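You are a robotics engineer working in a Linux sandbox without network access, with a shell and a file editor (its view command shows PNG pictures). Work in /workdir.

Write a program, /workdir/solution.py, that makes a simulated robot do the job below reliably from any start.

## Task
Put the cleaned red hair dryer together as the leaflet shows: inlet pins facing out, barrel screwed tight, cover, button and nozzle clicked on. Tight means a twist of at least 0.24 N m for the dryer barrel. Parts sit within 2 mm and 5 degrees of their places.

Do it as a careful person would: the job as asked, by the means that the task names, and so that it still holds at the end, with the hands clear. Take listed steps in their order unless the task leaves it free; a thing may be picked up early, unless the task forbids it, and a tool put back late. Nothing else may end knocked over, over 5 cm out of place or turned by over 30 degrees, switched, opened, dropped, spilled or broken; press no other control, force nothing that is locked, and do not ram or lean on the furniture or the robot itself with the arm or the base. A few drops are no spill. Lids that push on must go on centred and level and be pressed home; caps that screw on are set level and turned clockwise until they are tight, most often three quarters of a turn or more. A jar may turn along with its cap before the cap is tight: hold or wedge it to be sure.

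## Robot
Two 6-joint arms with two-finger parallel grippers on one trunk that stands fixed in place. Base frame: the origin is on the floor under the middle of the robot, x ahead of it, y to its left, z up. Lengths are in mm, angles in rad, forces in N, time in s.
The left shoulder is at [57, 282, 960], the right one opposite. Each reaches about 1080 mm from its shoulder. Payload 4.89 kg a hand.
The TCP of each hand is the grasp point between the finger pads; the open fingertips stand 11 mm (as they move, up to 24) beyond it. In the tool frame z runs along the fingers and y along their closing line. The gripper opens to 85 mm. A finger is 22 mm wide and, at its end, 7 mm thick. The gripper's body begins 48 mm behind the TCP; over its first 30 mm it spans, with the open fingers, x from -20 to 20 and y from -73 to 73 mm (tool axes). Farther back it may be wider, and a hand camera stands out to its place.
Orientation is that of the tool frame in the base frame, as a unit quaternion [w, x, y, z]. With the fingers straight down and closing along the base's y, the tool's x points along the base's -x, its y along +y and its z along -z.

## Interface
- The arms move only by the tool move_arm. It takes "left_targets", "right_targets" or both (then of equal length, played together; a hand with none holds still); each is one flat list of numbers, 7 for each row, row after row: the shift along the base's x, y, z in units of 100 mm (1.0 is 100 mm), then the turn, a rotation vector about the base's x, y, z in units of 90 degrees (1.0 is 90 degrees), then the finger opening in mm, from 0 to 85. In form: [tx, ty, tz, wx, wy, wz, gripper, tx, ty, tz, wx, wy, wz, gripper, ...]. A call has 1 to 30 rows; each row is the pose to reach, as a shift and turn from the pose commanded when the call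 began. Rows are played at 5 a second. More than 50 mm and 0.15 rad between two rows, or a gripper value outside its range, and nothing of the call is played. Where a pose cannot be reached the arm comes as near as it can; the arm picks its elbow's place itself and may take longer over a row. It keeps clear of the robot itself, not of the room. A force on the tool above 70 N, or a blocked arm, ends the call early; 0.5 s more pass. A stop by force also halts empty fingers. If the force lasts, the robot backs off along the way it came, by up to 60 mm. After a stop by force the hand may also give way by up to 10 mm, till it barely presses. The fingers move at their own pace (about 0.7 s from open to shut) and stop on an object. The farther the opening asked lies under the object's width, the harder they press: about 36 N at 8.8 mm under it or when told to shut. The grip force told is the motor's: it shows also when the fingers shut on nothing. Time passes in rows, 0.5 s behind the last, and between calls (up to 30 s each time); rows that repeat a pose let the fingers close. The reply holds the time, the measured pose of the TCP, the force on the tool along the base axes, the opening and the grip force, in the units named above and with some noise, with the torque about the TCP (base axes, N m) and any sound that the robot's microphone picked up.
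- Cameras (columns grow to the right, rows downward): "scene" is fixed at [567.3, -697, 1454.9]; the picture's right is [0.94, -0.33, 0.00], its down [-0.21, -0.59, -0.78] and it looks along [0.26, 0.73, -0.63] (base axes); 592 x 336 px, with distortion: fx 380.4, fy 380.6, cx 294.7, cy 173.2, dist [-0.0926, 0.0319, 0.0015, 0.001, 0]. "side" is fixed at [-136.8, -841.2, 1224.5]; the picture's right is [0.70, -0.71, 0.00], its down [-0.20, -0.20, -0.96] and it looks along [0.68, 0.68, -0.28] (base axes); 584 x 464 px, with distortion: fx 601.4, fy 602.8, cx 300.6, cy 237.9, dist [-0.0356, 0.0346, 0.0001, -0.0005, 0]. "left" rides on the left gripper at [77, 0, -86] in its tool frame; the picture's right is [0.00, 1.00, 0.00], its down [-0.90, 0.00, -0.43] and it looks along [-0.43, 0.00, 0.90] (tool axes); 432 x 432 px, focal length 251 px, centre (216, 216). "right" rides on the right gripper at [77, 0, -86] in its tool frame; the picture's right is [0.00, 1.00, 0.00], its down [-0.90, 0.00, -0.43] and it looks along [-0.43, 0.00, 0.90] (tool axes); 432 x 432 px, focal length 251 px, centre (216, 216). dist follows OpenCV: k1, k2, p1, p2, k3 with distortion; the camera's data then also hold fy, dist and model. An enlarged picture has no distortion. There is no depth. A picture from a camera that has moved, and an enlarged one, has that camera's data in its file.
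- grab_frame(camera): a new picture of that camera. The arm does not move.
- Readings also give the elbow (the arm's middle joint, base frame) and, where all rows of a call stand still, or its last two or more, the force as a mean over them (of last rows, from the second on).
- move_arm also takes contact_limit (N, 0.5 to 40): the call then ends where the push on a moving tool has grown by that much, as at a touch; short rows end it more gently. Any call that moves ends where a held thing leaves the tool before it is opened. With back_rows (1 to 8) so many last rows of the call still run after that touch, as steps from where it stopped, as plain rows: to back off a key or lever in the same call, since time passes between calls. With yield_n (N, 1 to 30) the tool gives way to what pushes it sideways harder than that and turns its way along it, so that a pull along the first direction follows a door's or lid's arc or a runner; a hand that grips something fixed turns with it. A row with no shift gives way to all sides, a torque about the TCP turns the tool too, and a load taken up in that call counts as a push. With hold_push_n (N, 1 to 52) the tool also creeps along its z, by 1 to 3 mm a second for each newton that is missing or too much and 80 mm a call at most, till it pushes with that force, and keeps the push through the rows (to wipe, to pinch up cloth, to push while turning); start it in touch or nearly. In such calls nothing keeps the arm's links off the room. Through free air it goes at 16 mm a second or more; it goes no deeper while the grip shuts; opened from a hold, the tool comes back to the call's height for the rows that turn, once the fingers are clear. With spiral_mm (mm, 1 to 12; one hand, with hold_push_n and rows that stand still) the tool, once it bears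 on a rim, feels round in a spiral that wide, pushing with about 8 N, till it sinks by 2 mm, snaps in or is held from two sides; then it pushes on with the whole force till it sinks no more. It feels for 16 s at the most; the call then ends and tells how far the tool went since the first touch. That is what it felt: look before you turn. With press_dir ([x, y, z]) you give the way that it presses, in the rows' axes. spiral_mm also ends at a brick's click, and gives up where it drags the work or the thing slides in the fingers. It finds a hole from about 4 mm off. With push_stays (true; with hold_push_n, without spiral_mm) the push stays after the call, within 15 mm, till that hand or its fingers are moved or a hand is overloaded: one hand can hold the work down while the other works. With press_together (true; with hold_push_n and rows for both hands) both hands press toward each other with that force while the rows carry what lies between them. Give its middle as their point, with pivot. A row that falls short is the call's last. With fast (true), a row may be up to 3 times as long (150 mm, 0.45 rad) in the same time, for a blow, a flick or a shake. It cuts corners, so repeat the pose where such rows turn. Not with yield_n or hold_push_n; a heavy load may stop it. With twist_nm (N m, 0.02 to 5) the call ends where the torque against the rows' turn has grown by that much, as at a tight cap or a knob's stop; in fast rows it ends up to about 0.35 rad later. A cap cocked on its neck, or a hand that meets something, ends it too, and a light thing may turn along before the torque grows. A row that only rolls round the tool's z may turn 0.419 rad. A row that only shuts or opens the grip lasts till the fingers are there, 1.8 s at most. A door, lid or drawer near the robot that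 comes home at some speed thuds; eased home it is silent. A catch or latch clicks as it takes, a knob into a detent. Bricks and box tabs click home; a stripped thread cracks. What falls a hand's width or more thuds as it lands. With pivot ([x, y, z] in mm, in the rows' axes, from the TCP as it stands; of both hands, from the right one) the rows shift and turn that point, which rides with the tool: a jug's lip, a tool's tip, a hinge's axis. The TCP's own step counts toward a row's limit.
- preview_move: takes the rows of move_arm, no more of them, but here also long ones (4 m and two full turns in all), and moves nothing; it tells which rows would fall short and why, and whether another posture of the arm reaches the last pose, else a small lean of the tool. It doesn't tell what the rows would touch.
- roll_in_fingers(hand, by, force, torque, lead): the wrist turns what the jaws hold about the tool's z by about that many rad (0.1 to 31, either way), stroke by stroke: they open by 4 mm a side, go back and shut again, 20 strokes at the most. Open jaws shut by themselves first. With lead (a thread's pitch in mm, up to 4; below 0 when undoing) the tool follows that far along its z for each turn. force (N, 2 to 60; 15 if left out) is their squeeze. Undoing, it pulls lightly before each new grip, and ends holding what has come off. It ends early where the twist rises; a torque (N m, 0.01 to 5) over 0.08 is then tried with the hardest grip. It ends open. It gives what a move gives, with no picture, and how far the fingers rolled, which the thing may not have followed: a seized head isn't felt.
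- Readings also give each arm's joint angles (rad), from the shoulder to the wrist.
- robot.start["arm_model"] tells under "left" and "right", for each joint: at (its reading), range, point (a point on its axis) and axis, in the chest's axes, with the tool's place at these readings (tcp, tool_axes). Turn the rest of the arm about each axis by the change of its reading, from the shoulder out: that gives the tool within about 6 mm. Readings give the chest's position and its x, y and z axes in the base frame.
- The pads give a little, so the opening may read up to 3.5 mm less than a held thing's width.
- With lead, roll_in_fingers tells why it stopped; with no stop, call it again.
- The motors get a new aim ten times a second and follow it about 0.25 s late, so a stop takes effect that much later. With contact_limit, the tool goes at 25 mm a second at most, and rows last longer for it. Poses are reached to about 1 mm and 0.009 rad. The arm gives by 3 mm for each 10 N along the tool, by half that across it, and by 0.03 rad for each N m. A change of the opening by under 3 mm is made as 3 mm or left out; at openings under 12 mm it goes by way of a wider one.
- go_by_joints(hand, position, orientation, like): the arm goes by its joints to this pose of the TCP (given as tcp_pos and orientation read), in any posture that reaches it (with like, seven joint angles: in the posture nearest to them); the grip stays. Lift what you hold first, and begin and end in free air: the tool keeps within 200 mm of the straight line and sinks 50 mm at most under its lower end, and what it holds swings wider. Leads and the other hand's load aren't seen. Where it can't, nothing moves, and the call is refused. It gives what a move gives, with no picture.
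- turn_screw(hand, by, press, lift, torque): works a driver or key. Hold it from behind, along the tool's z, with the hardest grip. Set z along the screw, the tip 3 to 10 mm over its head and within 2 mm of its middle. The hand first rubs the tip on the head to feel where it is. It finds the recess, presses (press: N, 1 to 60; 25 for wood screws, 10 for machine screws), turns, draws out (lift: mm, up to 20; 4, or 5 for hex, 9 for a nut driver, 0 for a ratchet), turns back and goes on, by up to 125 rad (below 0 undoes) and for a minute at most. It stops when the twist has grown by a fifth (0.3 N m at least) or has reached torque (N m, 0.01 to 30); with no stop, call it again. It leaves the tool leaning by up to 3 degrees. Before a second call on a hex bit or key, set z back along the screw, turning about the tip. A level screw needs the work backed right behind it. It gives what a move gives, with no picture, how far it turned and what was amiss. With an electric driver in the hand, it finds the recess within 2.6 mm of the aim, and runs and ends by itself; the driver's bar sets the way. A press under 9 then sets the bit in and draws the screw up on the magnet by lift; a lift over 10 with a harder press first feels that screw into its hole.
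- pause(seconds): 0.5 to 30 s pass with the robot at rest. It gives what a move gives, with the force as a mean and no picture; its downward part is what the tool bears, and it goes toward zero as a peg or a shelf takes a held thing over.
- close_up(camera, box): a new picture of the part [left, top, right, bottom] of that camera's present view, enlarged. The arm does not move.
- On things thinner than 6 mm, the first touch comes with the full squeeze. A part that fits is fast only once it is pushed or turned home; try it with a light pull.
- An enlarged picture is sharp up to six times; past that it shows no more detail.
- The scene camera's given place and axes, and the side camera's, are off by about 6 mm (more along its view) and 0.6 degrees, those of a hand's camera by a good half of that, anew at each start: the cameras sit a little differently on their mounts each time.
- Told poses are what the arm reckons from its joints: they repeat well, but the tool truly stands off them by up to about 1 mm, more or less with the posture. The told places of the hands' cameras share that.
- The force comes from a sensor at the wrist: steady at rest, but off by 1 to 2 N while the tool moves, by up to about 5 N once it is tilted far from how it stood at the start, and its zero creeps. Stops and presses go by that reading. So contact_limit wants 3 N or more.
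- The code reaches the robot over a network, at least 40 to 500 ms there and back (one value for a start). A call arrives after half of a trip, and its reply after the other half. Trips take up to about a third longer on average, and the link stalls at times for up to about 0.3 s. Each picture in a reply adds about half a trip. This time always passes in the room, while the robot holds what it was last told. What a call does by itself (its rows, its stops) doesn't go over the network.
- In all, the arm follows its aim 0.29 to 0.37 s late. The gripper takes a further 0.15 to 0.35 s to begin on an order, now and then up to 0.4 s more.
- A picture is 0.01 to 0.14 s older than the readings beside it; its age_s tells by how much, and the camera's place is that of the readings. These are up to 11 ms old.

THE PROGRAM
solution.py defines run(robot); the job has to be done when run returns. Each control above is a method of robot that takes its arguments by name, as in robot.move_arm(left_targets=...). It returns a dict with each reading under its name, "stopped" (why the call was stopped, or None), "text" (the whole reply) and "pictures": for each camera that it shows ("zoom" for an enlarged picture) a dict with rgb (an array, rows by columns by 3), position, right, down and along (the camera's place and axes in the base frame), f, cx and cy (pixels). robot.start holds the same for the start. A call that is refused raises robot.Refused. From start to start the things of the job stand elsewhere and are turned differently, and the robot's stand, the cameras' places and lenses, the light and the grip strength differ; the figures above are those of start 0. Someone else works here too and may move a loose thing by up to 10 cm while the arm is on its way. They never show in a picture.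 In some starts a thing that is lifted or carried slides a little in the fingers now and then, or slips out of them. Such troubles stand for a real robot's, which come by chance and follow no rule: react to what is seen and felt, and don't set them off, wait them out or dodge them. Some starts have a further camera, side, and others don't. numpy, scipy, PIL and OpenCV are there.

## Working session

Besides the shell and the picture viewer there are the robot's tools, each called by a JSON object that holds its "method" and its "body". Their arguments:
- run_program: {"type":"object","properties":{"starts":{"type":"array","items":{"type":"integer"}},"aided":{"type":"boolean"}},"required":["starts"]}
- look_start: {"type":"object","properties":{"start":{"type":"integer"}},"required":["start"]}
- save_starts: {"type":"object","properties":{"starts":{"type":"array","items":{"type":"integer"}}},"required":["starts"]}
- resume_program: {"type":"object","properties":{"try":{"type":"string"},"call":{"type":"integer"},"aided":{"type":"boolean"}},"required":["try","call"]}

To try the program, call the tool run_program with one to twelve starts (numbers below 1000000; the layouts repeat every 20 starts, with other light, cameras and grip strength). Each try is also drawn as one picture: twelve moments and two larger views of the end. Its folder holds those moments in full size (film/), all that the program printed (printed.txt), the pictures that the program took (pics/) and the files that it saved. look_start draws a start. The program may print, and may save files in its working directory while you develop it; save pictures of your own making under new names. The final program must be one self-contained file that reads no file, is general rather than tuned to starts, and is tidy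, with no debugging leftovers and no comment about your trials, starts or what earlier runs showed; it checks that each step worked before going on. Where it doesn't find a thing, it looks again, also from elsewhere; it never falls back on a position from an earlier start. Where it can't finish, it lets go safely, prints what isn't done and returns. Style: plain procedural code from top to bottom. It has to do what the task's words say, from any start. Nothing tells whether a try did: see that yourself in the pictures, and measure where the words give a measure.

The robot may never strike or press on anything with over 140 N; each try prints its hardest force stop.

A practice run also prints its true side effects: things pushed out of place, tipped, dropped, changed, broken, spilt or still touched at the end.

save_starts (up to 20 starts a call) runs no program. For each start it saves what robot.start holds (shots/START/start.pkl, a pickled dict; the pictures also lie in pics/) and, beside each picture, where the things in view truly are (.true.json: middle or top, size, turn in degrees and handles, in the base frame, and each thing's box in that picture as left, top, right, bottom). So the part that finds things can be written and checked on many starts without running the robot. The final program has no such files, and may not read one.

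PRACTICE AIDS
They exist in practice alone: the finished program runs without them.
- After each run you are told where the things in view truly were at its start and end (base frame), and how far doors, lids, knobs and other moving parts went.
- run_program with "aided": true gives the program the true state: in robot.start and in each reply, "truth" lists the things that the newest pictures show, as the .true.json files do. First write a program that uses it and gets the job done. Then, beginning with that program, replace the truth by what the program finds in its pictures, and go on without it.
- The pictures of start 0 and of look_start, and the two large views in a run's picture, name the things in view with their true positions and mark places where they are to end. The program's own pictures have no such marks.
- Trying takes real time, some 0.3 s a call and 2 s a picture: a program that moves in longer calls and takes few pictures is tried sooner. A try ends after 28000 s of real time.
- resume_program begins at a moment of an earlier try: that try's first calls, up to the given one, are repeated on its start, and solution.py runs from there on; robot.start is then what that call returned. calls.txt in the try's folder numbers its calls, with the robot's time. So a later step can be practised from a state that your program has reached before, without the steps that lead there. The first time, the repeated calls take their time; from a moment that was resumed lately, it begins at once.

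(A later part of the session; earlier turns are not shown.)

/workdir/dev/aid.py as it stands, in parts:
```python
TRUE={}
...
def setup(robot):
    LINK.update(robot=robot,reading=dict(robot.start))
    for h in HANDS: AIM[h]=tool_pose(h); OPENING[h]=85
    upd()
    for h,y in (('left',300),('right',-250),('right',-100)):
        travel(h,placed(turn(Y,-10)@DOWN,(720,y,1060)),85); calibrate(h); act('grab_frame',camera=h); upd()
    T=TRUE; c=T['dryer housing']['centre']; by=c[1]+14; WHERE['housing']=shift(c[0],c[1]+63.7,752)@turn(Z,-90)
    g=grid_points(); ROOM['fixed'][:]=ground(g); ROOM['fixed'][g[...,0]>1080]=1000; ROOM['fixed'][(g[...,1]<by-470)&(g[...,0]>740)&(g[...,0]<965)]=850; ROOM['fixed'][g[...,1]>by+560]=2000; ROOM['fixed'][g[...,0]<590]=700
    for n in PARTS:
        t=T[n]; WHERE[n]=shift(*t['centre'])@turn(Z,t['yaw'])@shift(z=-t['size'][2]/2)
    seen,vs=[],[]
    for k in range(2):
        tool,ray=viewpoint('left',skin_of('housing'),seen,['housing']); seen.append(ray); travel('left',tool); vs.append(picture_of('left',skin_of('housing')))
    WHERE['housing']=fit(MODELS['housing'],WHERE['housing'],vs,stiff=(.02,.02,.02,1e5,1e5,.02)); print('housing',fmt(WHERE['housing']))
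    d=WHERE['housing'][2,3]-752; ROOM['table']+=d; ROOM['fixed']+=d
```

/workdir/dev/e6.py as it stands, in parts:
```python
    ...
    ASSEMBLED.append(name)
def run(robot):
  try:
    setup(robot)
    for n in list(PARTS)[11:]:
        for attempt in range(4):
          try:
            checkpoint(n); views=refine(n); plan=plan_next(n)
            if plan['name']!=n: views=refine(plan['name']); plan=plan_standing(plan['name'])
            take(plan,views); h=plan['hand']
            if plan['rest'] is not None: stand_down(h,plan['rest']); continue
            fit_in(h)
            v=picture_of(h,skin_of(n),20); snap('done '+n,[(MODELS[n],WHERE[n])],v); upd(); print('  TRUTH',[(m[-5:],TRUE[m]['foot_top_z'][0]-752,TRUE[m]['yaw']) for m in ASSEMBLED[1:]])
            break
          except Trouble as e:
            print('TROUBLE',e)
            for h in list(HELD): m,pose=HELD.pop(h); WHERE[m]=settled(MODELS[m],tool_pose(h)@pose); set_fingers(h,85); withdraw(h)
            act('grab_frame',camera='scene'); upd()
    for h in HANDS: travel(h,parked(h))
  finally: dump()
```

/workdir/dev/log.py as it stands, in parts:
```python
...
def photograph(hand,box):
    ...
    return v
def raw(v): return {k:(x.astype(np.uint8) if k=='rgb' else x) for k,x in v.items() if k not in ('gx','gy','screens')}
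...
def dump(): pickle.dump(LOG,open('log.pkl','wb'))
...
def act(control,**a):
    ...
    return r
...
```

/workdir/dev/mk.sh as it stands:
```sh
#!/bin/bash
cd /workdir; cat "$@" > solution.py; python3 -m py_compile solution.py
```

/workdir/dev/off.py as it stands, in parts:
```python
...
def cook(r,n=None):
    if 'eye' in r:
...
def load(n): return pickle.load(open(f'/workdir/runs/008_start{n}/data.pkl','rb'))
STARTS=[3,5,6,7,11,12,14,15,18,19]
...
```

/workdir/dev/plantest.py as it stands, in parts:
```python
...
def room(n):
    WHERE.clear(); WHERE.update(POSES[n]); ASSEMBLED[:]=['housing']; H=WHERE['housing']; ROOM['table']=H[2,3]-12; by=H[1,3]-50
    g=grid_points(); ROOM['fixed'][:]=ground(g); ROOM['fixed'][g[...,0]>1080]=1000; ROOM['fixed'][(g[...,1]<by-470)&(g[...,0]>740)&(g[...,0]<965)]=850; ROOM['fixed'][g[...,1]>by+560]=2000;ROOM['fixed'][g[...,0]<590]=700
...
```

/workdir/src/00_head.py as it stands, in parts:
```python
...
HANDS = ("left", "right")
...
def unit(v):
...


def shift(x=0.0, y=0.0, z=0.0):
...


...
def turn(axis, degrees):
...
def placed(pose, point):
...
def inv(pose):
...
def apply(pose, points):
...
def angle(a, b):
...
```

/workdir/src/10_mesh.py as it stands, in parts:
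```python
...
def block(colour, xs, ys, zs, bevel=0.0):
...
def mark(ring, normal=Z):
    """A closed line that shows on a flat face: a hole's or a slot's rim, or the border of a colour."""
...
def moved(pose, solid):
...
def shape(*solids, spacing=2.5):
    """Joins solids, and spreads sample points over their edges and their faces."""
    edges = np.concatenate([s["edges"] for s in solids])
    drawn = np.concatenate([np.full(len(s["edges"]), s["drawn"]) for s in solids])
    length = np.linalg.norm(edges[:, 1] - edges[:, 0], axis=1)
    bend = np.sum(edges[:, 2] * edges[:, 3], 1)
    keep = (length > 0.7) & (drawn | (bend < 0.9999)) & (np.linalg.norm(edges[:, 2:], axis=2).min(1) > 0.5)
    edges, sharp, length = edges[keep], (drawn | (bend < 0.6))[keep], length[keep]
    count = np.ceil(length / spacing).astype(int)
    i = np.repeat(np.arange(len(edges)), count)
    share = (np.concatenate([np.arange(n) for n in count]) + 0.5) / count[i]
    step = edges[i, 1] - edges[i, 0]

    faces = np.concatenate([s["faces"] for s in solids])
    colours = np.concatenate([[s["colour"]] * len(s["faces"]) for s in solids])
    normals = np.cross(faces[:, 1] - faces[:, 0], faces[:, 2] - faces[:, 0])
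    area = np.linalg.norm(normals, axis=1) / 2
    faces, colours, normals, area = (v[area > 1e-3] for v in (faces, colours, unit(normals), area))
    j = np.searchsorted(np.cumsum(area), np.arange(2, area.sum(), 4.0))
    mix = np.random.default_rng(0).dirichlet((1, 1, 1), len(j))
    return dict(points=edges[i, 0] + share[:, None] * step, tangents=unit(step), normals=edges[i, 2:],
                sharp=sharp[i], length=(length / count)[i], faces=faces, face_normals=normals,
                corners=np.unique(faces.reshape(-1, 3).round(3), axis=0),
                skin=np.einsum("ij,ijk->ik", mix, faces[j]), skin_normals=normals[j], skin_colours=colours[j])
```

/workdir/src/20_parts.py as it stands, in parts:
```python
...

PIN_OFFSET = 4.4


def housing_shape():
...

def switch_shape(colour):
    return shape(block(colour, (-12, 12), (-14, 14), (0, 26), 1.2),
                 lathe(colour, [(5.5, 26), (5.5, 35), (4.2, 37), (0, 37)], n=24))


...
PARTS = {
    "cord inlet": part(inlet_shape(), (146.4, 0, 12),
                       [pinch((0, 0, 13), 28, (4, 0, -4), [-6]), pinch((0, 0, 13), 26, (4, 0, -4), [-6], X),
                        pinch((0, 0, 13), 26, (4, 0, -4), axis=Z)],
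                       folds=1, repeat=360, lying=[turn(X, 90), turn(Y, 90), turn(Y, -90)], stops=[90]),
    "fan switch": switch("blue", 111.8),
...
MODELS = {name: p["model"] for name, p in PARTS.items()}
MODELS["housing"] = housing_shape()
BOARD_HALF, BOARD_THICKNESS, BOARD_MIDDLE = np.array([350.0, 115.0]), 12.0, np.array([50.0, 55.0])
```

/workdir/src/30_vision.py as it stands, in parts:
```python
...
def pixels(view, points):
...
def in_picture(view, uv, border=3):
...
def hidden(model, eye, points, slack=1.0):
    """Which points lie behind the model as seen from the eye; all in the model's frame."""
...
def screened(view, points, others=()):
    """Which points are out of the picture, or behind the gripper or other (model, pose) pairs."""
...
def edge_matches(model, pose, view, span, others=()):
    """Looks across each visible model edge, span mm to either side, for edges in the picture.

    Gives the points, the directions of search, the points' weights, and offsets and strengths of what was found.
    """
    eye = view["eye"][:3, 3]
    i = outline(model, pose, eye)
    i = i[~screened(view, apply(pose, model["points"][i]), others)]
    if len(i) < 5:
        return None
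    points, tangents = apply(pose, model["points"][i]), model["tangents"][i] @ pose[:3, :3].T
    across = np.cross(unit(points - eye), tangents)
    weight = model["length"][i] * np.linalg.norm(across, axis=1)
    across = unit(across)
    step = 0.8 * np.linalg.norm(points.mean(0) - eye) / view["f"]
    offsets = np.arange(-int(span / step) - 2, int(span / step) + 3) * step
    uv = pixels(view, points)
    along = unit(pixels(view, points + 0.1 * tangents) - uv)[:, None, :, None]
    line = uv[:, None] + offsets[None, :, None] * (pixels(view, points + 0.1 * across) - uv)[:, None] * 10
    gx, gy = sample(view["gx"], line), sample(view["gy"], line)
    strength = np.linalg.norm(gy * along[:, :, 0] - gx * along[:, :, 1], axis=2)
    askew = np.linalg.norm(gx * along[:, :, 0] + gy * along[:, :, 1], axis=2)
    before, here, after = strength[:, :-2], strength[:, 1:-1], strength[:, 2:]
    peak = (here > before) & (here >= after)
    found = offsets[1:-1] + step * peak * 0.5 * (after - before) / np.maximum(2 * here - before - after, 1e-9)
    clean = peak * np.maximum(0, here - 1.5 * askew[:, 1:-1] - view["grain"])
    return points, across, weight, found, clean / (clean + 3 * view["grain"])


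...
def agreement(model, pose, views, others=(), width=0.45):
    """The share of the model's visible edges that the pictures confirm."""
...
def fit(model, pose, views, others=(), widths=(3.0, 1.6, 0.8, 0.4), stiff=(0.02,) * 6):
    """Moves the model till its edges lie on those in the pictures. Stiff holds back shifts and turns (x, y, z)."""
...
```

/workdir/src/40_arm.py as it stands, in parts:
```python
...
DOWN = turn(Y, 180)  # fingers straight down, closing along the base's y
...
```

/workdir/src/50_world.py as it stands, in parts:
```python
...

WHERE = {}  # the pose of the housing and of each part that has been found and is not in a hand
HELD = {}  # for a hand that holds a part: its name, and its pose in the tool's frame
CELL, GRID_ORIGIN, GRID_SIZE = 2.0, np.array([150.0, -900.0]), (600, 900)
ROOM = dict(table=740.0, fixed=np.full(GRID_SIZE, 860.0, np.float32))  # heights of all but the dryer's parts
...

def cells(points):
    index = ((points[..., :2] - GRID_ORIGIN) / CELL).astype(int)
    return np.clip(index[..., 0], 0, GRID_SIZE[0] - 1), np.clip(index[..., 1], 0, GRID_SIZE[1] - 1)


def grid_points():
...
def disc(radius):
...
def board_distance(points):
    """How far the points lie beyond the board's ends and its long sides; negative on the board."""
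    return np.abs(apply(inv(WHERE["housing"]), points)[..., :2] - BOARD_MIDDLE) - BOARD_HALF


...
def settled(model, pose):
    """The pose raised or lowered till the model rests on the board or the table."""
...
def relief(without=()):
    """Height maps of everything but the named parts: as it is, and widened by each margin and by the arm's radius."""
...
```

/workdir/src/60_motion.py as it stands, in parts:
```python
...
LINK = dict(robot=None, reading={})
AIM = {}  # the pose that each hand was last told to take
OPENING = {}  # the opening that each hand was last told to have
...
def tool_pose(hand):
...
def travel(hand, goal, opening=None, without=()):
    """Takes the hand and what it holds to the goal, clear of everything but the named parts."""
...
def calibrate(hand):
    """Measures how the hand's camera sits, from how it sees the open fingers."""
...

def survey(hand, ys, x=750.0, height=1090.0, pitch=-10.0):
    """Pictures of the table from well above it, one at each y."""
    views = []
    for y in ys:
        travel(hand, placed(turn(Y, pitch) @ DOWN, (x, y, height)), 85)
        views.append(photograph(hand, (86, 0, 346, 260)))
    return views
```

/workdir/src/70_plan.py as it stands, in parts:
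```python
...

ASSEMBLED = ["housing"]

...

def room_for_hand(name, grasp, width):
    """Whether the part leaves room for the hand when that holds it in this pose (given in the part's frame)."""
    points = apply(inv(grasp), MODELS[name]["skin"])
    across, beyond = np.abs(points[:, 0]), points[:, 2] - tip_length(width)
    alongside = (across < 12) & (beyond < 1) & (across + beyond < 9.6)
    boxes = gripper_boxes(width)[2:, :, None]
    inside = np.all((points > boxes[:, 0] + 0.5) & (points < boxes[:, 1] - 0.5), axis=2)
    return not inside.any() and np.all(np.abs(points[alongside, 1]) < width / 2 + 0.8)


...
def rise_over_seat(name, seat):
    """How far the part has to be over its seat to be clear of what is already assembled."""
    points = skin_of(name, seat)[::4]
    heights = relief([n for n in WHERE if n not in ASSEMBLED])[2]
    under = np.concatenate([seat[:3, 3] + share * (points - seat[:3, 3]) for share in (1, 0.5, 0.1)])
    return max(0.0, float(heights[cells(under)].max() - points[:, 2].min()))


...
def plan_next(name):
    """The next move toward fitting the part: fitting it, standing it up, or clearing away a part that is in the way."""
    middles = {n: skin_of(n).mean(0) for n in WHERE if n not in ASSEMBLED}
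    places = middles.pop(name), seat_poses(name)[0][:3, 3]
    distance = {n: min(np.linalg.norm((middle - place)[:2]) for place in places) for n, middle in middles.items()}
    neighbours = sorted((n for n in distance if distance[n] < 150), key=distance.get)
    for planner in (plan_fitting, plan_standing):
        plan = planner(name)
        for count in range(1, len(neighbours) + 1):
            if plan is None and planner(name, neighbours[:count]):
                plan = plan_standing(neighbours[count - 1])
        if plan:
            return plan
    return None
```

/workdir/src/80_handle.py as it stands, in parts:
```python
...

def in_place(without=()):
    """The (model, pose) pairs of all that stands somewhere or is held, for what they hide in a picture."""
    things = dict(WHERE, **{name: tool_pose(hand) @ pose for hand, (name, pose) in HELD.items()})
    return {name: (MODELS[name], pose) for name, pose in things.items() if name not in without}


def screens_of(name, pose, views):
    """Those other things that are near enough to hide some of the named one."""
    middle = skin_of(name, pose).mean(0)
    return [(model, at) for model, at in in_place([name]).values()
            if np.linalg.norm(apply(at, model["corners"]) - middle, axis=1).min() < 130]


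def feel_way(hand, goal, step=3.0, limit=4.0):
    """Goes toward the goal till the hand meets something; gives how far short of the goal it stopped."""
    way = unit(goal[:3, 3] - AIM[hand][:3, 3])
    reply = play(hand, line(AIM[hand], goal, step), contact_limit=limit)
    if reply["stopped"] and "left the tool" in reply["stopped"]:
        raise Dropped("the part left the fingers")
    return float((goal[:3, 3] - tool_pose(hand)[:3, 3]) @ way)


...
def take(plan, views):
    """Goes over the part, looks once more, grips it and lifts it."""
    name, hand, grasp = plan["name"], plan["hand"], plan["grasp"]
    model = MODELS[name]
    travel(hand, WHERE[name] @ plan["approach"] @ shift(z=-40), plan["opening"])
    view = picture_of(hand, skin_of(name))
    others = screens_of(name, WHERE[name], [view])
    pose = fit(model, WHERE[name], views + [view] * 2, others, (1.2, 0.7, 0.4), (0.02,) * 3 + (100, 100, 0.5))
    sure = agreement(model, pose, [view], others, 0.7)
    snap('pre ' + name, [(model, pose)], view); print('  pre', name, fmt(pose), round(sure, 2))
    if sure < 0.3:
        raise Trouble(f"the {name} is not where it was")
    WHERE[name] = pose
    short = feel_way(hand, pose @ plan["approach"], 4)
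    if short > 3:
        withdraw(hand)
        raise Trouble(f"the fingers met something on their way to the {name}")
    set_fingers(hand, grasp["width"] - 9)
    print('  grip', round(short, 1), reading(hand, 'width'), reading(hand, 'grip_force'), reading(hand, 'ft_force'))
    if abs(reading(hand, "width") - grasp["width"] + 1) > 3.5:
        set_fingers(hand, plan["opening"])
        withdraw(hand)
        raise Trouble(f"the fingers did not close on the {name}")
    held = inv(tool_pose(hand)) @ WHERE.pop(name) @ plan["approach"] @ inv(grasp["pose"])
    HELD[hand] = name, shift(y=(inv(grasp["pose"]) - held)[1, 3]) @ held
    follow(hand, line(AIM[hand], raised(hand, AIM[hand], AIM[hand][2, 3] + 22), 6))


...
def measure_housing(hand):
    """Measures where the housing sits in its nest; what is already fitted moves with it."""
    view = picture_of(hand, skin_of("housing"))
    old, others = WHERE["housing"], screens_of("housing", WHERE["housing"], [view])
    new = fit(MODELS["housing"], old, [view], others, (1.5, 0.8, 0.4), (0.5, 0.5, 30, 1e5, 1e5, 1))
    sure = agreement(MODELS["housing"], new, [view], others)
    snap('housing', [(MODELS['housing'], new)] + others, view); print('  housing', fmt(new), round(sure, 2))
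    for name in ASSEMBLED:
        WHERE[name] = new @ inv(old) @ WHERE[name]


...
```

View /workdir/pics/m.png

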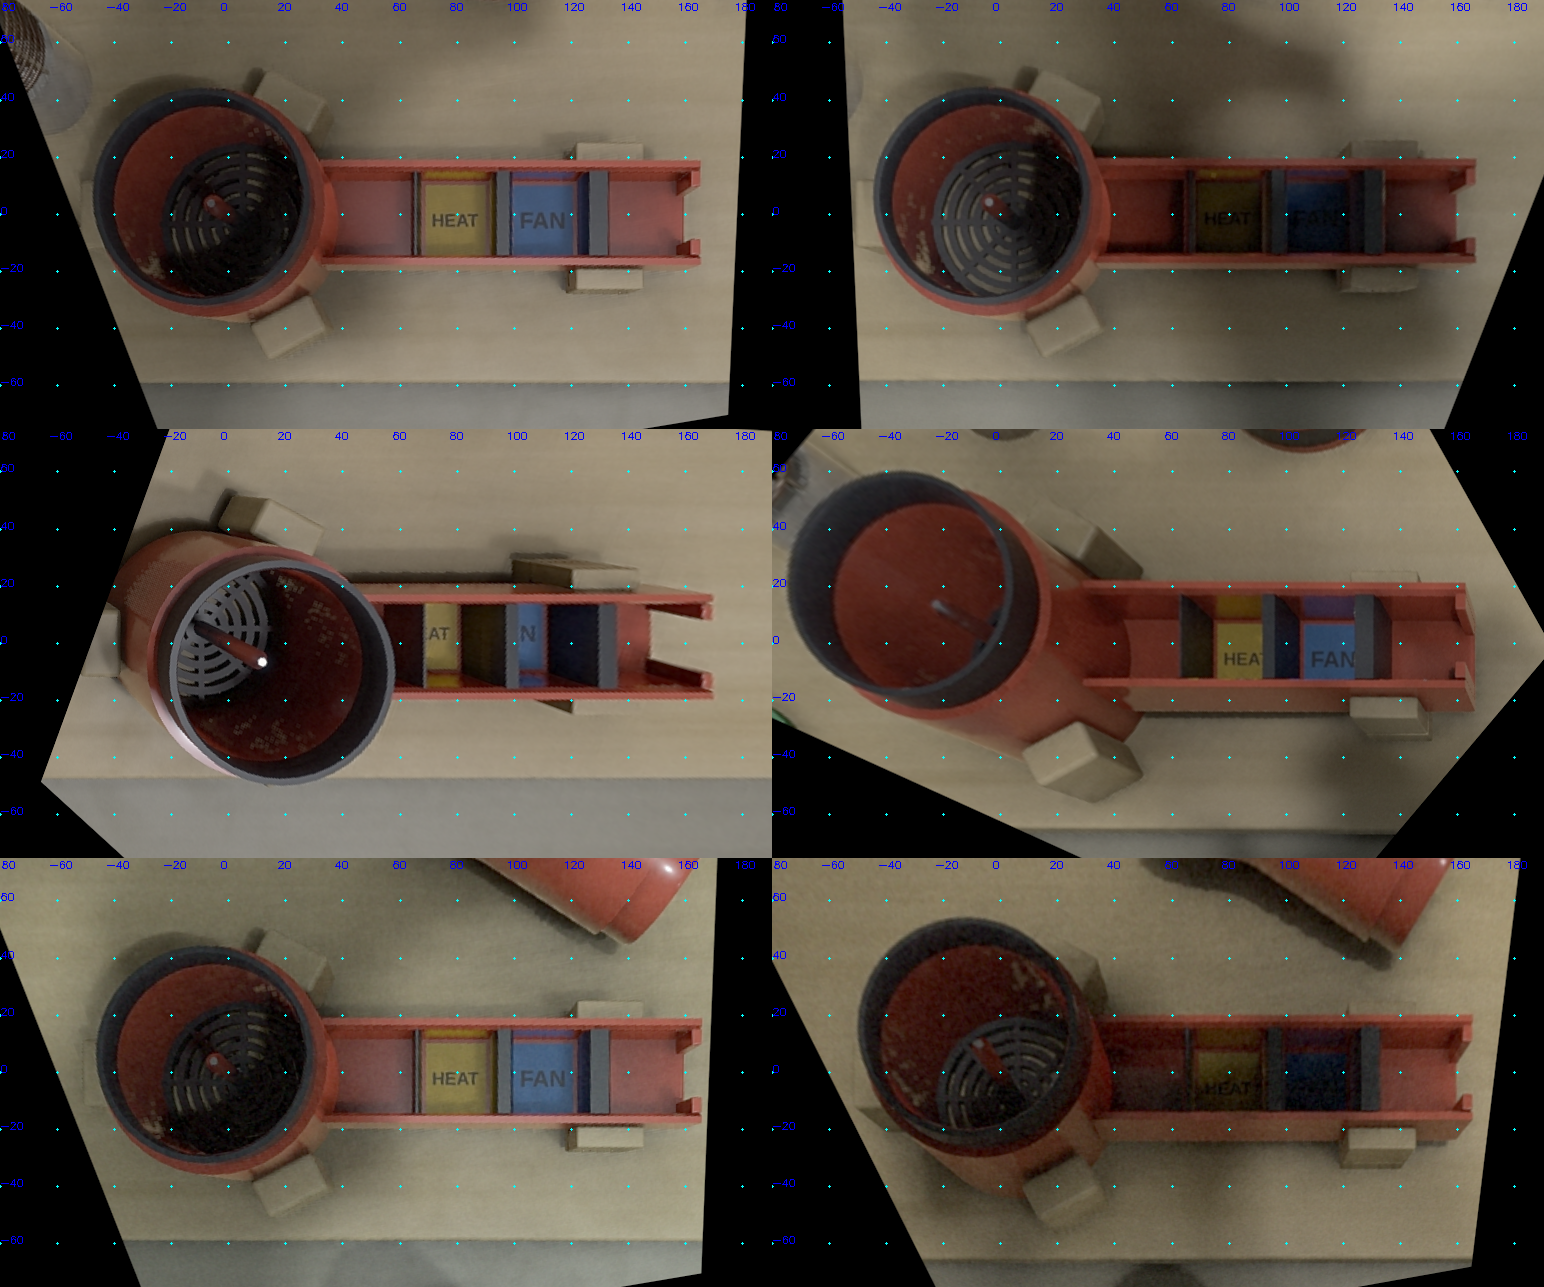

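```bash
cd /workdir && python3 - <<'E'
s=open('src/20_parts.py').read()
s=s.replace('''def switch_shape(colour):''','''def board_shape():
    """The outline of the board's top and the blocks of the nest on it, in the frame of the housing that they hold."""
    outline = np.array([(*(BOARD_MIDDLE + BOARD_HALF * corner), 0) for corner in ((-1, -1), (1, -1), (1, 1), (-1, 1))])
    round_body = [moved(turn(Z, a), block("tan", (38, 52), (-12, 12), (0, 26))) for a in (60, 180, 300)]
    by_handle = [block("tan", (121, 145), ys, (0, 26)) for ys in ((-25, -19), (19, 25))]
    return shape(mark(outline), *round_body, *by_handle)


def leaflet_shape():
    return shape(moved(turn(Y, 30), block("white", (0, 1), (-210, 210), (0, 297))), spacing=6)


def switch_shape(colour):''')
s=s.replace('''PIN_OFFSET = 4.4
''','''BOARD_HALF, BOARD_MIDDLE, BOARD_THICKNESS = np.array([350.0, 115.0]), np.array([50.0, 55.0]), 12.0
PIN_OFFSET = 4.4
''')
s=s[:s.index('MODELS["housing"] = housing_shape()')]+'''MODELS.update(housing=housing_shape(), board=board_shape(), leaflet=leaflet_shape())
'''
open('src/20_parts.py','w').write(s)
s=open('src/50_world.py').read()
s=s.replace('inv(WHERE["housing"]), points)[..., :2] - BOARD_MIDDLE','inv(WHERE["board"]), points)[..., :2] - BOARD_MIDDLE')
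s=s.replace('''WHERE = {}  # the pose of the housing and of each part that has been found and is not in a hand
''','''WHERE = {}  # the poses of the board, the housing and each part that has been found and is not in a hand
ASSEMBLED = ["housing"]
''')
s=s.replace('''def cells(points):''','''def loose_parts():
    return [name for name in WHERE if name in PARTS and name not in ASSEMBLED]


def skin_of(name, pose=None):
    return apply(WHERE[name] if pose is None else pose, MODELS[name]["skin"])


def cells(points):''')
open('src/50_world.py','w').write(s)
s=open('src/70_plan.py').read()
s=s[:s.index('ASSEMBLED = ["housing"]')]+s[s.index('def room_for_hand'):]
s=s.replace('relief([n for n in WHERE if n not in ASSEMBLED])','relief(loose_parts())').replace('for n in WHERE if n not in ASSEMBLED}','for n in loose_parts()}')
open('src/70_plan.py','w').write(s)
s=open('dev/plantest.py').read()
s=s.replace("H=WHERE['housing'];","H=WHERE['board']=WHERE['housing'];")
open('dev/plantest.py','w').write(s)
s=open('dev/aid.py').read()
s=s.replace("WHERE['housing']=shift(c[0]","WHERE['board']=WHERE['housing']=shift(c[0]")
open('dev/aid.py','w').write(s)
E
cat > src/55_search.py <<'E'


# ---------------------------------------------------------------- searching pictures for things

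# log(red / green), log(blue / green), how far those may be off, and the range of lightness against the surroundings
COLOURS = dict(red=(0.74, -0.27, 0.25, -3, 3), green=(-0.5, -0.43, 0.2, -3, 3), blue=(-0.38, 0.34, 0.22, -3, 3),
               yellow=(0.21, -1.0, 0.3, -3, 3), black=(0.04, -0.08, 0.2, -3, -0.5), grey=(0.04, -0.12, 0.15, -0.9, 0),
               tan=(0.13, -0.28, 0.15, -1.1, 0.3), white=(0.0, -0.07, 0.12, 0, 3))
DIRECTIONS, MARGIN, TILE, TILE_STEP = 8, 200, 48, 3


def colour_layers(view):
    """For each colour, how well each pixel goes with it."""
    logs = np.log(cv2.GaussianBlur(view["rgb"], (0, 0), 1.0) + 8)
    grey = cv2.resize(view["rgb"].mean(2).astype(np.uint8), None, fx=0.25, fy=0.25, interpolation=cv2.INTER_AREA)
    light = logs.mean(2) - np.log(cv2.resize(cv2.medianBlur(grey, 61), logs.shape[1::-1]).astype(np.float32) + 8)
    u, v = logs[..., 0] - logs[..., 1], logs[..., 2] - logs[..., 1]
    return {name: np.exp(-0.5 * ((u - u0) ** 2 + (v - v0) ** 2) ** 2 / off ** 4
                         - 0.5 * ((light - np.clip(light, dark, bright)) / 0.2) ** 2)
            for name, (u0, v0, off, dark, bright) in COLOURS.items()}


def unexplained(view, known):
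    """The pixels that show neither the gripper nor any of the known (model, pose) pairs."""
    mask = np.ones(view["rgb"].shape[:2], np.uint8)
    for model, pose in list(view["screens"]) + list(known):
        corners = apply(pose, model["faces"])
        corners = corners[apply(inv(view["eye"]), corners)[..., 2].min(1) > 15]
        for triangle in pixels(view, corners).astype(np.int32):
            cv2.fillConvexPoly(mask, triangle, 0)
    return cv2.erode(mask, np.ones((5, 5), np.uint8))


def evidence(view, known):
    """Layers that tell for each pixel: is an edge of each direction near, has it each colour, is it unexplained."""
    if "layers" not in view:
        depth = (view["eye"][2, 3] - ROOM["table"]) / max(0.5, -view["eye"][2, 2])
        near = disc(CELL * max(1, 2.2 * view["f"] / depth))
        edges = []
        for a in np.arange(DIRECTIONS) * np.pi / DIRECTIONS:
            along, across = (np.linalg.norm(view["gx"] * np.cos(b) + view["gy"] * np.sin(b), axis=2)
                             for b in (a, a + np.pi / 2))
            clean = np.maximum(0, across - 1.5 * along - 1.5 * view["grain"]).astype(np.float32)
            edges.append(cv2.GaussianBlur(cv2.dilate(clean / (clean + 0.03), near), (0, 0), 1.0))
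        view["colours"] = colour_layers(view)
        view["layers"] = np.array(edges + list(view["colours"].values()) + [np.ones_like(edges[0])])
    layers = (view["layers"] * 255).astype(np.uint8) * unexplained(view, known)
    return np.pad(layers, ((0, 0), (MARGIN, MARGIN), (MARGIN, MARGIN)))


@lru_cache(None)
def aspect(name, direction):
    """An even choice of what shows of a model from a direction: edge points, their tangents, skin points, colours."""
    model, eye = MODELS[name], unit(direction) * 2000
    edge = outline(model, np.eye(4), eye)
    length = np.cumsum(model["length"][edge] * np.linalg.norm(np.cross(model["tangents"][edge], unit(eye)), axis=1))
    edge = edge[np.searchsorted(length, (np.arange(64) + 0.5) / 64 * length[-1])]
    facing = np.maximum(0, model["skin_normals"] @ unit(eye))
    skin = np.random.default_rng(0).choice(len(facing), 200, p=facing / facing.sum())
    skin = np.resize(skin[~hidden(model, eye, model["skin"][skin] + 0.3 * model["skin_normals"][skin])], 20)
    colours = [list(COLOURS).index(colour) for colour in model["skin_colours"][skin]]
    return np.concatenate([model["points"][edge], model["skin"][skin]]), model["tangents"][edge], colours


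def tile_scores(name, poses, offsets, views, layers):
    """How well the model goes with the pictures in each of the poses, shifted by each of the offsets."""
    sums = np.zeros((4, len(poses), len(offsets)), np.float32)
    middle = apply(poses[0], MODELS[name]["corners"].mean(0))
    for view, stack in zip(views, layers):
        if not in_picture(view, pixels(view, middle), -25):
            continue
        toward = np.round(3.5 * unit(view["eye"][:3, 3] - middle) @ poses[:, :3, :3]).astype(int)
        points, tangents, colours = (np.array(a) for a in zip(*[aspect(name, tuple(d)) for d in toward]))
        turned = poses[:, :3, :3].transpose(0, 2, 1)
        points = points @ turned + poses[:, None, :3, 3]
        uv = pixels(view, points)
        run = pixels(view, points[:, :64] + tangents @ turned) - uv[:, :64]
        direction = np.round(np.arctan2(run[..., 1], run[..., 0]) * DIRECTIONS / np.pi).astype(int) % DIRECTIONS
        plane, row = stack[0].size, stack.shape[2]
        at = np.clip(uv + MARGIN, 0, row - 1).astype(int) @ (1, row)
        steps = np.round(pixels(view, middle + offsets) - pixels(view, middle)).astype(int) @ (1, row)
        lookups = (at[:, :64] + plane * direction, at[:, :64:4] + plane * (len(stack) - 1),
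                   at[:, 64:] + plane * (DIRECTIONS + colours), at[:, 64::2] + plane * (len(stack) - 1))
        for total, index in zip(sums, lookups):
            total += stack.take(index[..., None] + steps, mode="clip").sum(1, np.uint16) / (255 * index.shape[1])
    return sums[0] / (sums[1] + 0.5) * np.minimum(1, sums[2] / (sums[3] + 0.1))


@lru_cache(None)
def resting_turns(name):
    """The model in all its ways of resting and at close headings, centred over the origin with its foot at zero."""
    model, poses = MODELS[name], []
    for rest in PARTS[name]["rests"] if name in PARTS else [np.eye(4)]:
        corners = apply(rest, model["corners"])
        middle = (corners.min(0) + corners.max(0)) / 2
        span = PARTS[name]["repeat"] if name in PARTS and abs(rest[2, 2]) > 0.99 else 360
        count = int(np.radians(span) * np.linalg.norm((corners - middle)[:, :2], axis=1).max() / 7) + 1
        poses += [turn(Z, k * span / count) @ shift(-middle[0], -middle[1], -corners[:, 2].min()) @ rest
                  for k in range(count)]
    return np.array(poses)


def tile_poses(name, spot):
    """The poses that a thing may have near a spot: on the table, on the board, or leaning on the board's edge."""
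    turns, on_table = resting_turns(name), shift(spot[0], spot[1], ROOM["table"])
    if name == "housing":
        return shift(z=BOARD_THICKNESS) @ on_table @ turns
    beyond = board_distance(spot)
    heights = [0] * int(beyond.max() > -TILE / 2) + [BOARD_THICKNESS] * int(beyond.max() < TILE / 2)
    poses = [shift(z=height) @ on_table @ turns for height in heights]
    for k in (0, 1):
        if -TILE * 0.7 < beyond[k] < TILE * 1.2 and beyond[1 - k] < TILE:
            outward = WHERE["board"][:3, k] * np.sign(apply(inv(WHERE["board"]), spot)[k] - BOARD_MIDDLE[k])
            upright = turns[turns[:, 2, 2] > 0.99]
            poses += [shift(z=7) @ on_table @ turn(np.cross(Z, outward), lean) @ upright for lean in (12, 23)]
    return np.concatenate(poses)


def likely_spots(name, views, layers):
    """The middles of those tiles of the table where the pictures show edges and the thing's main colour."""
    model = MODELS[name]
    colour = max(COLOURS, key=lambda c: np.sum(model["skin_colours"] == c))
    spots = grid_points()[::int(TILE / CELL), ::int(TILE / CELL)].reshape(-1, 3) + (ROOM["table"] + 20) * Z
    found, seen = np.zeros((2, len(spots)))
    for view, stack in zip(views, layers):
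        uv = pixels(view, spots)
        size = TILE * view["f"] / np.linalg.norm(spots - view["eye"][:3, 3], axis=1)
        edges = np.sort(stack[:DIRECTIONS], axis=0)[-1] > 110
        sums = cv2.integral((edges & (stack[DIRECTIONS + list(COLOURS).index(colour)] > 110)).astype(np.uint8))
        (u0, v0), (u1, v1) = (np.clip(uv.T + MARGIN + sign * 0.75 * size, 0, len(edges)).astype(int) for sign in (-1, 1))
        found += in_picture(view, uv, -20) * (sums[v1, u1] - sums[v0, u1] - sums[v1, u0] + sums[v0, u0]) / size ** 2
        seen += in_picture(view, uv, 10)
    return spots[found > 0.02 * np.maximum(seen, 1)]


def colour_match(name, pose, views, others):
    """The share of the model's visible skin that has its colour in the pictures."""
    matches = [0.0]
    for view in views:
        toward = np.round(3.5 * unit(apply(inv(pose), view["eye"][:3, 3]))).astype(int)
        points, _, colours = aspect(name, tuple(toward))
        points = apply(pose, points[64:])
        shows = ~screened(view, points, others)
        u, v = pixels(view, points[shows]).astype(int).T
        matches += list(view["layers"][DIRECTIONS + np.array(colours)[shows], v, u])
    return np.mean(matches)


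def in_place(without=()):
    """The (model, pose) pairs of the things whose places are known."""
    return [(MODELS[name], pose) for name, pose in WHERE.items() if name not in without]


def screens_of(name, pose):
    """Those other things that are near enough to hide some of the named one."""
    middle = skin_of(name, pose).mean(0)
    return [(model, at) for model, at in in_place([name])
            if np.linalg.norm((apply(at, model["corners"]) - middle)[:, :2], axis=1).min() < 110]


def search(name, views, around=None, tries=6):
    """The likeliest pose of a thing in the pictures, and a score of it from 0 to 1. Around narrows the search."""
    model, layers = MODELS[name], [evidence(view, in_place([name])) for view in views]
    steps = np.arange(TILE_STEP - TILE, TILE, 2 * TILE_STEP) / 2
    offsets = np.array([(x, y, 0) for x in steps for y in steps])
    taken = relief([name])[0] > ROOM["table"] + 45 if "board" in WHERE else np.zeros(GRID_SIZE, bool)
    hits = []
    for spot in likely_spots(name, views, layers):
        free = ~taken[cells(spot + offsets)]
        if free.any() and (around is None or np.linalg.norm((spot - around)[:2]) < 1.2 * TILE):
            poses = tile_poses(name, spot)
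            scores = tile_scores(name, poses, offsets, views, layers) * free
            hits += [(scores[k].max(), shift(*offsets[scores[k].argmax()]) @ poses[k])
                     for k in np.argsort(-scores.max(1))[:4]]
    best, tried = (None, 0.0), []
    for score, pose in sorted(hits, key=lambda hit: -hit[0]):
        middle = apply(pose, model["corners"].mean(0))
        if len(tried) == tries or (tried and score < 0.5 * tried[0][0]):
            break
        if sum(np.linalg.norm(middle - m) < 15 for _, m in tried) < 3:
            tried.append((score, middle))
            near = [view for view in views if in_picture(view, pixels(view, middle), -10)]
            others = screens_of(name, pose)
            pose = fit(model, pose, near, others, (3, 2, 1.2, 0.8), (0.02, 0.02, 0.3, 1, 1, 0.02))
            score = agreement(model, pose, near, others, 0.9) * colour_match(name, pose, near, others) ** 0.5
            if name != "housing":
                score /= 1 + (abs(settled(model, pose)[2, 3] - pose[2, 3]) / 9) ** 4
            best = max(best, (pose, score), key=lambda option: option[1])
    return best
E
python3 - <<'E'
s=open('/workdir/src/80_handle.py').read()
s=s[:s.index('def in_place(')]+s[s.index('def feel_way'):]
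s=s.replace('screens_of(name, WHERE[name], [view])','screens_of(name, WHERE[name])').replace('screens_of("housing", WHERE["housing"], [view])','screens_of("housing", WHERE["housing"])')
open('/workdir/src/80_handle.py','w').write(s)
E
cat > dev/searchtest.py <<'E'
exec(open('/workdir/dev/plantest.py').read().split("if __name__")[0])
ORDER=['dryer barrel','handle cover','lint filter','fan switch','heat switch','dryer nozzle','dryer motor','heater coil','heat sleeve','hair guard','fan wheel','front grille','cord inlet','cool button']
def err(name,p,q):
    c=MODELS[name]['corners']; c=(c.min(0)+c.max(0))/2
    return np.linalg.norm(apply(p,c)-apply(q,c)),angle(p[:3,2],q[:3,2])
for n in [int(a) for a in sys.argv[1:]] or STARTS:
    room(n); TRUE=dict(WHERE); T,D=load(n); V=[cook(r,n) for r in D['survey']]; WHERE.clear(); ROOM['table']=740.
    t0=time.time(); p,sc=search('housing',[V[0],V[3]]); s=f'{n}: housing {sc:.2f} e{err("housing",p,TRUE["housing"])[0]:.1f} {time.time()-t0:.0f}s'
    WHERE['housing']=WHERE['board']=p
    for name in ORDER:
        t0=time.time(); p,sc=search(name,V)
        if p is None: s+=f' | {name.split()[1]} NONE'; continue
        e,a=err(name,p,TRUE[name]); WHERE[name]=p
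        s+=f' | {name.split()[1]} {sc:.2f} {time.time()-t0:.0f}s'+(f' **e{e:.0f} a{a:.0f}' if e>3 or a>10 else '')
    print(s,flush=True)
E
export OMP_NUM_THREADS=1; time python3 dev/searchtest.py 3
```

```text
3: housing 0.35 e2.1 2s | barrel 0.40 3s | cover 0.58 3s | filter 0.31 1s **e8 a178 | switch 0.51 1s **e7 a92 | switch 0.53 1s | nozzle 0.44 8s | motor 0.55 3s | coil 0.44 3s | sleeve 0.53 2s | guard 0.33 7s **e300 a164 | wheel 0.60 2s | grille 0.43 2s | inlet 0.78 4s | button 0.46 1s
real	0m42.592s
user	0m41.523s
sys	0m1.008s
```

```bash
cd /workdir && python3 - <<'E'
s=open('src/55_search.py').read()
old=s[s.index("def search(name"):]
new='''def rated(name, pose, views, width=0.9):
    """A score from 0 to 1 for a pose: do edges and colours go with the pictures, and does it rest on the ground?"""
    model, others = MODELS[name], screens_of(name, pose)
    score = agreement(model, pose, views, others, width) * colour_match(name, pose, views, others) ** 0.5
    if name != "housing":
        score /= 1 + (abs(settled(model, pose)[2, 3] - pose[2, 3]) / 9) ** 4
    return score * (1 if pose[2, 2] > 0.8 else 0.9 if pose[2, 2] > -0.7 else 0.7)


def search(name, views, around=None, tries=10):
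    """The likeliest pose of a thing in the pictures, and its score. Around narrows the search to near a point."""
    model, layers = MODELS[name], [evidence(view, in_place([name])) for view in views]
    steps = np.arange(TILE_STEP - TILE, TILE, 2 * TILE_STEP) / 2
    offsets = np.array([(x, y, 0) for x in steps for y in steps])
    taken = relief([name])[0] > ROOM["table"] + 45 if "board" in WHERE else np.zeros(GRID_SIZE, bool)
    hits = []
    for spot in likely_spots(name, views, layers):
        free = ~taken[cells(spot + offsets)]
        if free.any() and (around is None or np.linalg.norm((spot - around)[:2]) < 1.2 * TILE):
            poses = tile_poses(name, spot)
            scores = tile_scores(name, poses, offsets, views, layers) * free
            ways = np.round(poses[:, 2, :3] / 1.5) @ (1, 3, 9)
            for way in np.unique(ways):
                hits += [(scores[k].max(), way, shift(*offsets[scores[k].argmax()]) @ poses[k])
                         for k in np.argsort(-scores.max(1) * (ways == way))[:2]]
    best, tried = (None, 0.0), []
    for score, way, pose in sorted(hits, key=lambda hit: -hit[0] * (1.15 if hit[1] == 9 else 1)):
        middle = apply(pose, model["corners"].mean(0))
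        if len(tried) == tries or score < 0.8 * best[1]:
            break
        if sum(w == way and np.linalg.norm(middle - m) < 20 for w, m in tried) < (3 if way == 9 else 2):
            tried.append((way, middle))
            near = [view for view in views if in_picture(view, pixels(view, middle), -10)]
            pose = fit(model, pose, near, screens_of(name, pose), (2.5, 1.6, 1.1, 0.8), (0.02, 0.02, 0.3, 1, 1, 0.02))
            best = max(best, (pose, rated(name, pose, near)), key=lambda option: option[1])
    return best
'''
open('src/55_search.py','w').write(s.replace(old,new))
s=open('dev/searchtest.py').read()
s=s.replace("e,a=err(name,p,TRUE[name]); WHERE[name]=p","e,a=err(name,p,TRUE[name]); tr=rated(name,TRUE[name],V); WHERE[name]=p").replace("a{a:.0f}'","a{a:.0f} true {tr:.2f} t{angle(TRUE[name][:3,2],Z):.0f}'").replace(" {time.time()-t0:.0f}s'+(","'+(")
open('dev/searchtest.py','w').write(s)
E
export OMP_NUM_THREADS=1; time (python3 dev/searchtest.py 3 5 6 7 11 > /tmp/a.txt & python3 dev/searchtest.py 12 14 15 18 19 > /tmp/b.txt; wait); cat /tmp/a.txt /tmp/b.txt
```

```text
3: housing 0.35 e2.1 1s | barrel 0.40 | cover 0.58 | filter 0.63 | switch 0.48 | switch 0.53 | nozzle 0.39 | motor 0.55 | coil 0.44 | sleeve 0.53 | guard 0.46 **e3 a7 true 0.43 t0 | wheel 0.59 | grille 0.44 | inlet 0.78 | button 0.46
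5: housing 0.40 e0.7 1s | barrel 0.45 | cover 0.57 | filter 0.58 | switch 0.47 | switch 0.51 | nozzle 0.65 | motor 0.48 | coil 0.19 **e514 a105 true 0.30 t0 | sleeve 0.55 | guard 0.54 | wheel 0.48 | grille 0.45 | inlet 0.29 **e435 a35 true 0.46 t90 | button 0.51
6: housing 0.42 e1.4 1s | barrel 0.44 | cover 0.70 | filter 0.60 | switch 0.48 | switch 0.54 | nozzle 0.60 | motor 0.51 | coil 0.39 | sleeve 0.60 | guard 0.48 | wheel 0.46 | grille 0.48 | inlet 0.70 | button 0.51
7: housing 0.39 e0.8 1s | barrel 0.39 | cover 0.62 | filter 0.60 | switch 0.55 | switch 0.45 | nozzle 0.67 | motor 0.46 | coil 0.37 | sleeve 0.55 | guard 0.29 **e429 a10 true 0.33 t0 | wheel 0.55 | grille 0.30 **e213 a12 true 0.43 t0 | inlet 0.70 | button 0.38 **e3 a168 true 0.30 t90
11: housing 0.40 e0.6 1s | barrel 0.54 | cover 0.66 | filter 0.62 | switch 0.59 | switch 0.58 | nozzle 0.66 | motor 0.53 | coil 0.37 | sleeve 0.55 | guard 0.42 | wheel 0.47 | grille 0.47 | inlet 0.71 **e0 a91 true 0.70 t90 | button 0.54
12: housing 0.35 e0.5 2s | barrel 0.41 | cover 0.58 | filter 0.63 | switch 0.48 | switch 0.44 | nozzle 0.57 | motor 0.52 | coil 0.45 | sleeve 0.56 | guard 0.26 **e4 a163 true 0.43 t0 | wheel 0.54 | grille 0.40 | inlet 0.66 | button 0.49
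14: housing 0.33 e1.8 1s | barrel 0.44 | cover 0.62 | filter 0.67 | switch 0.58 | switch 0.49 | nozzle 0.61 | motor 0.55 | coil 0.40 | sleeve 0.56 | guard 0.33 **e5 a8 true 0.43 t0 | wheel 0.54 | grille 0.43 | inlet 0.64 | button 0.56
15: housing 0.39 e1.8 1s | barrel 0.43 | cover 0.66 | filter 0.66 | switch 0.53 | switch 0.44 | nozzle 0.60 | motor 0.53 **e4 a1 true 0.44 t0 | coil 0.33 | sleeve 0.54 | guard 0.48 | wheel 0.58 | grille 0.35 **e224 a5 true 0.37 t0 | inlet 0.70 | button 0.50
18: housing 0.36 e1.2 1s | barrel 0.44 | cover 0.51 | filter 0.63 | switch 0.57 | switch 0.18 **e4 a102 true 0.20 t0 | nozzle 0.53 | motor 0.49 | coil 0.41 | sleeve 0.53 | guard 0.24 **e520 a25 true 0.40 t21 | wheel 0.46 | grille 0.18 **e219 a145 true 0.44 t0 | inlet 0.58 | button 0.44 **e3 a3 true 0.39 t1
19: housing 0.40 e1.4 1s | barrel 0.54 | cover 0.67 | filter 0.65 | switch 0.51 | switch 0.43 | nozzle 0.58 | motor 0.53 | coil 0.40 | sleeve 0.65 | guard 0.33 | wheel 0.47 | grille 0.46 | inlet 0.72 | button 0.47 **e3 a18 true 0.35 t1
real	3m21.663s
user	6m32.770s
sys	0m6.097s
```

```bash
cd /workdir && python3 - <<'E'
s=open('src/60_motion.py').read()
s=s[:s.index('def survey(')]+'''def overview(hand, tool):
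    """Pictures of all that the camera sees in front of the fingers from this pose, in four enlarged quarters."""
    travel(hand, tool, 85)
    return [photograph(hand, (left, top, left + 142, top + 142)) for left in (78, 212) for top in (0, 134)]


def over_table(y):
    return placed(turn(Y, -8) @ DOWN, (725, y, ROOM["table"] + 395))
'''
open('src/60_motion.py','w').write(s)
open('dev/e7.py','w').write('''
def run(robot):
    LINK.update(robot=robot,reading=dict(robot.start))
    for h in HANDS: AIM[h]=tool_pose(h); OPENING[h]=85
    T={t['name']:t for t in robot.start['truth']}
    def upd(): T.update({t['name']:t for t in LINK['reading']['truth']})
    travel('left',over_table(100),85); calibrate('left')
    sv=overview('left',over_table(100)); act('grab_frame',camera='scene'); upd(); by=T['dryer housing']['centre'][1]+14
    for y in (by+190,by+350): sv+=overview('left',over_table(y))
    travel('right',over_table(by-130),85); calibrate('right')
    for y in (by-130,by-290,by-450): sv+=overview('right',over_table(y))
    T0=dict(T); act('grab_frame',camera='scene'); upd()
    pickle.dump((T0,T,[raw(v) for v in sv]),open('data.pkl','wb'))
''')
E
dev/mk.sh src/*.py dev/log.py dev/e7.py
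```

```text
(no output)
```

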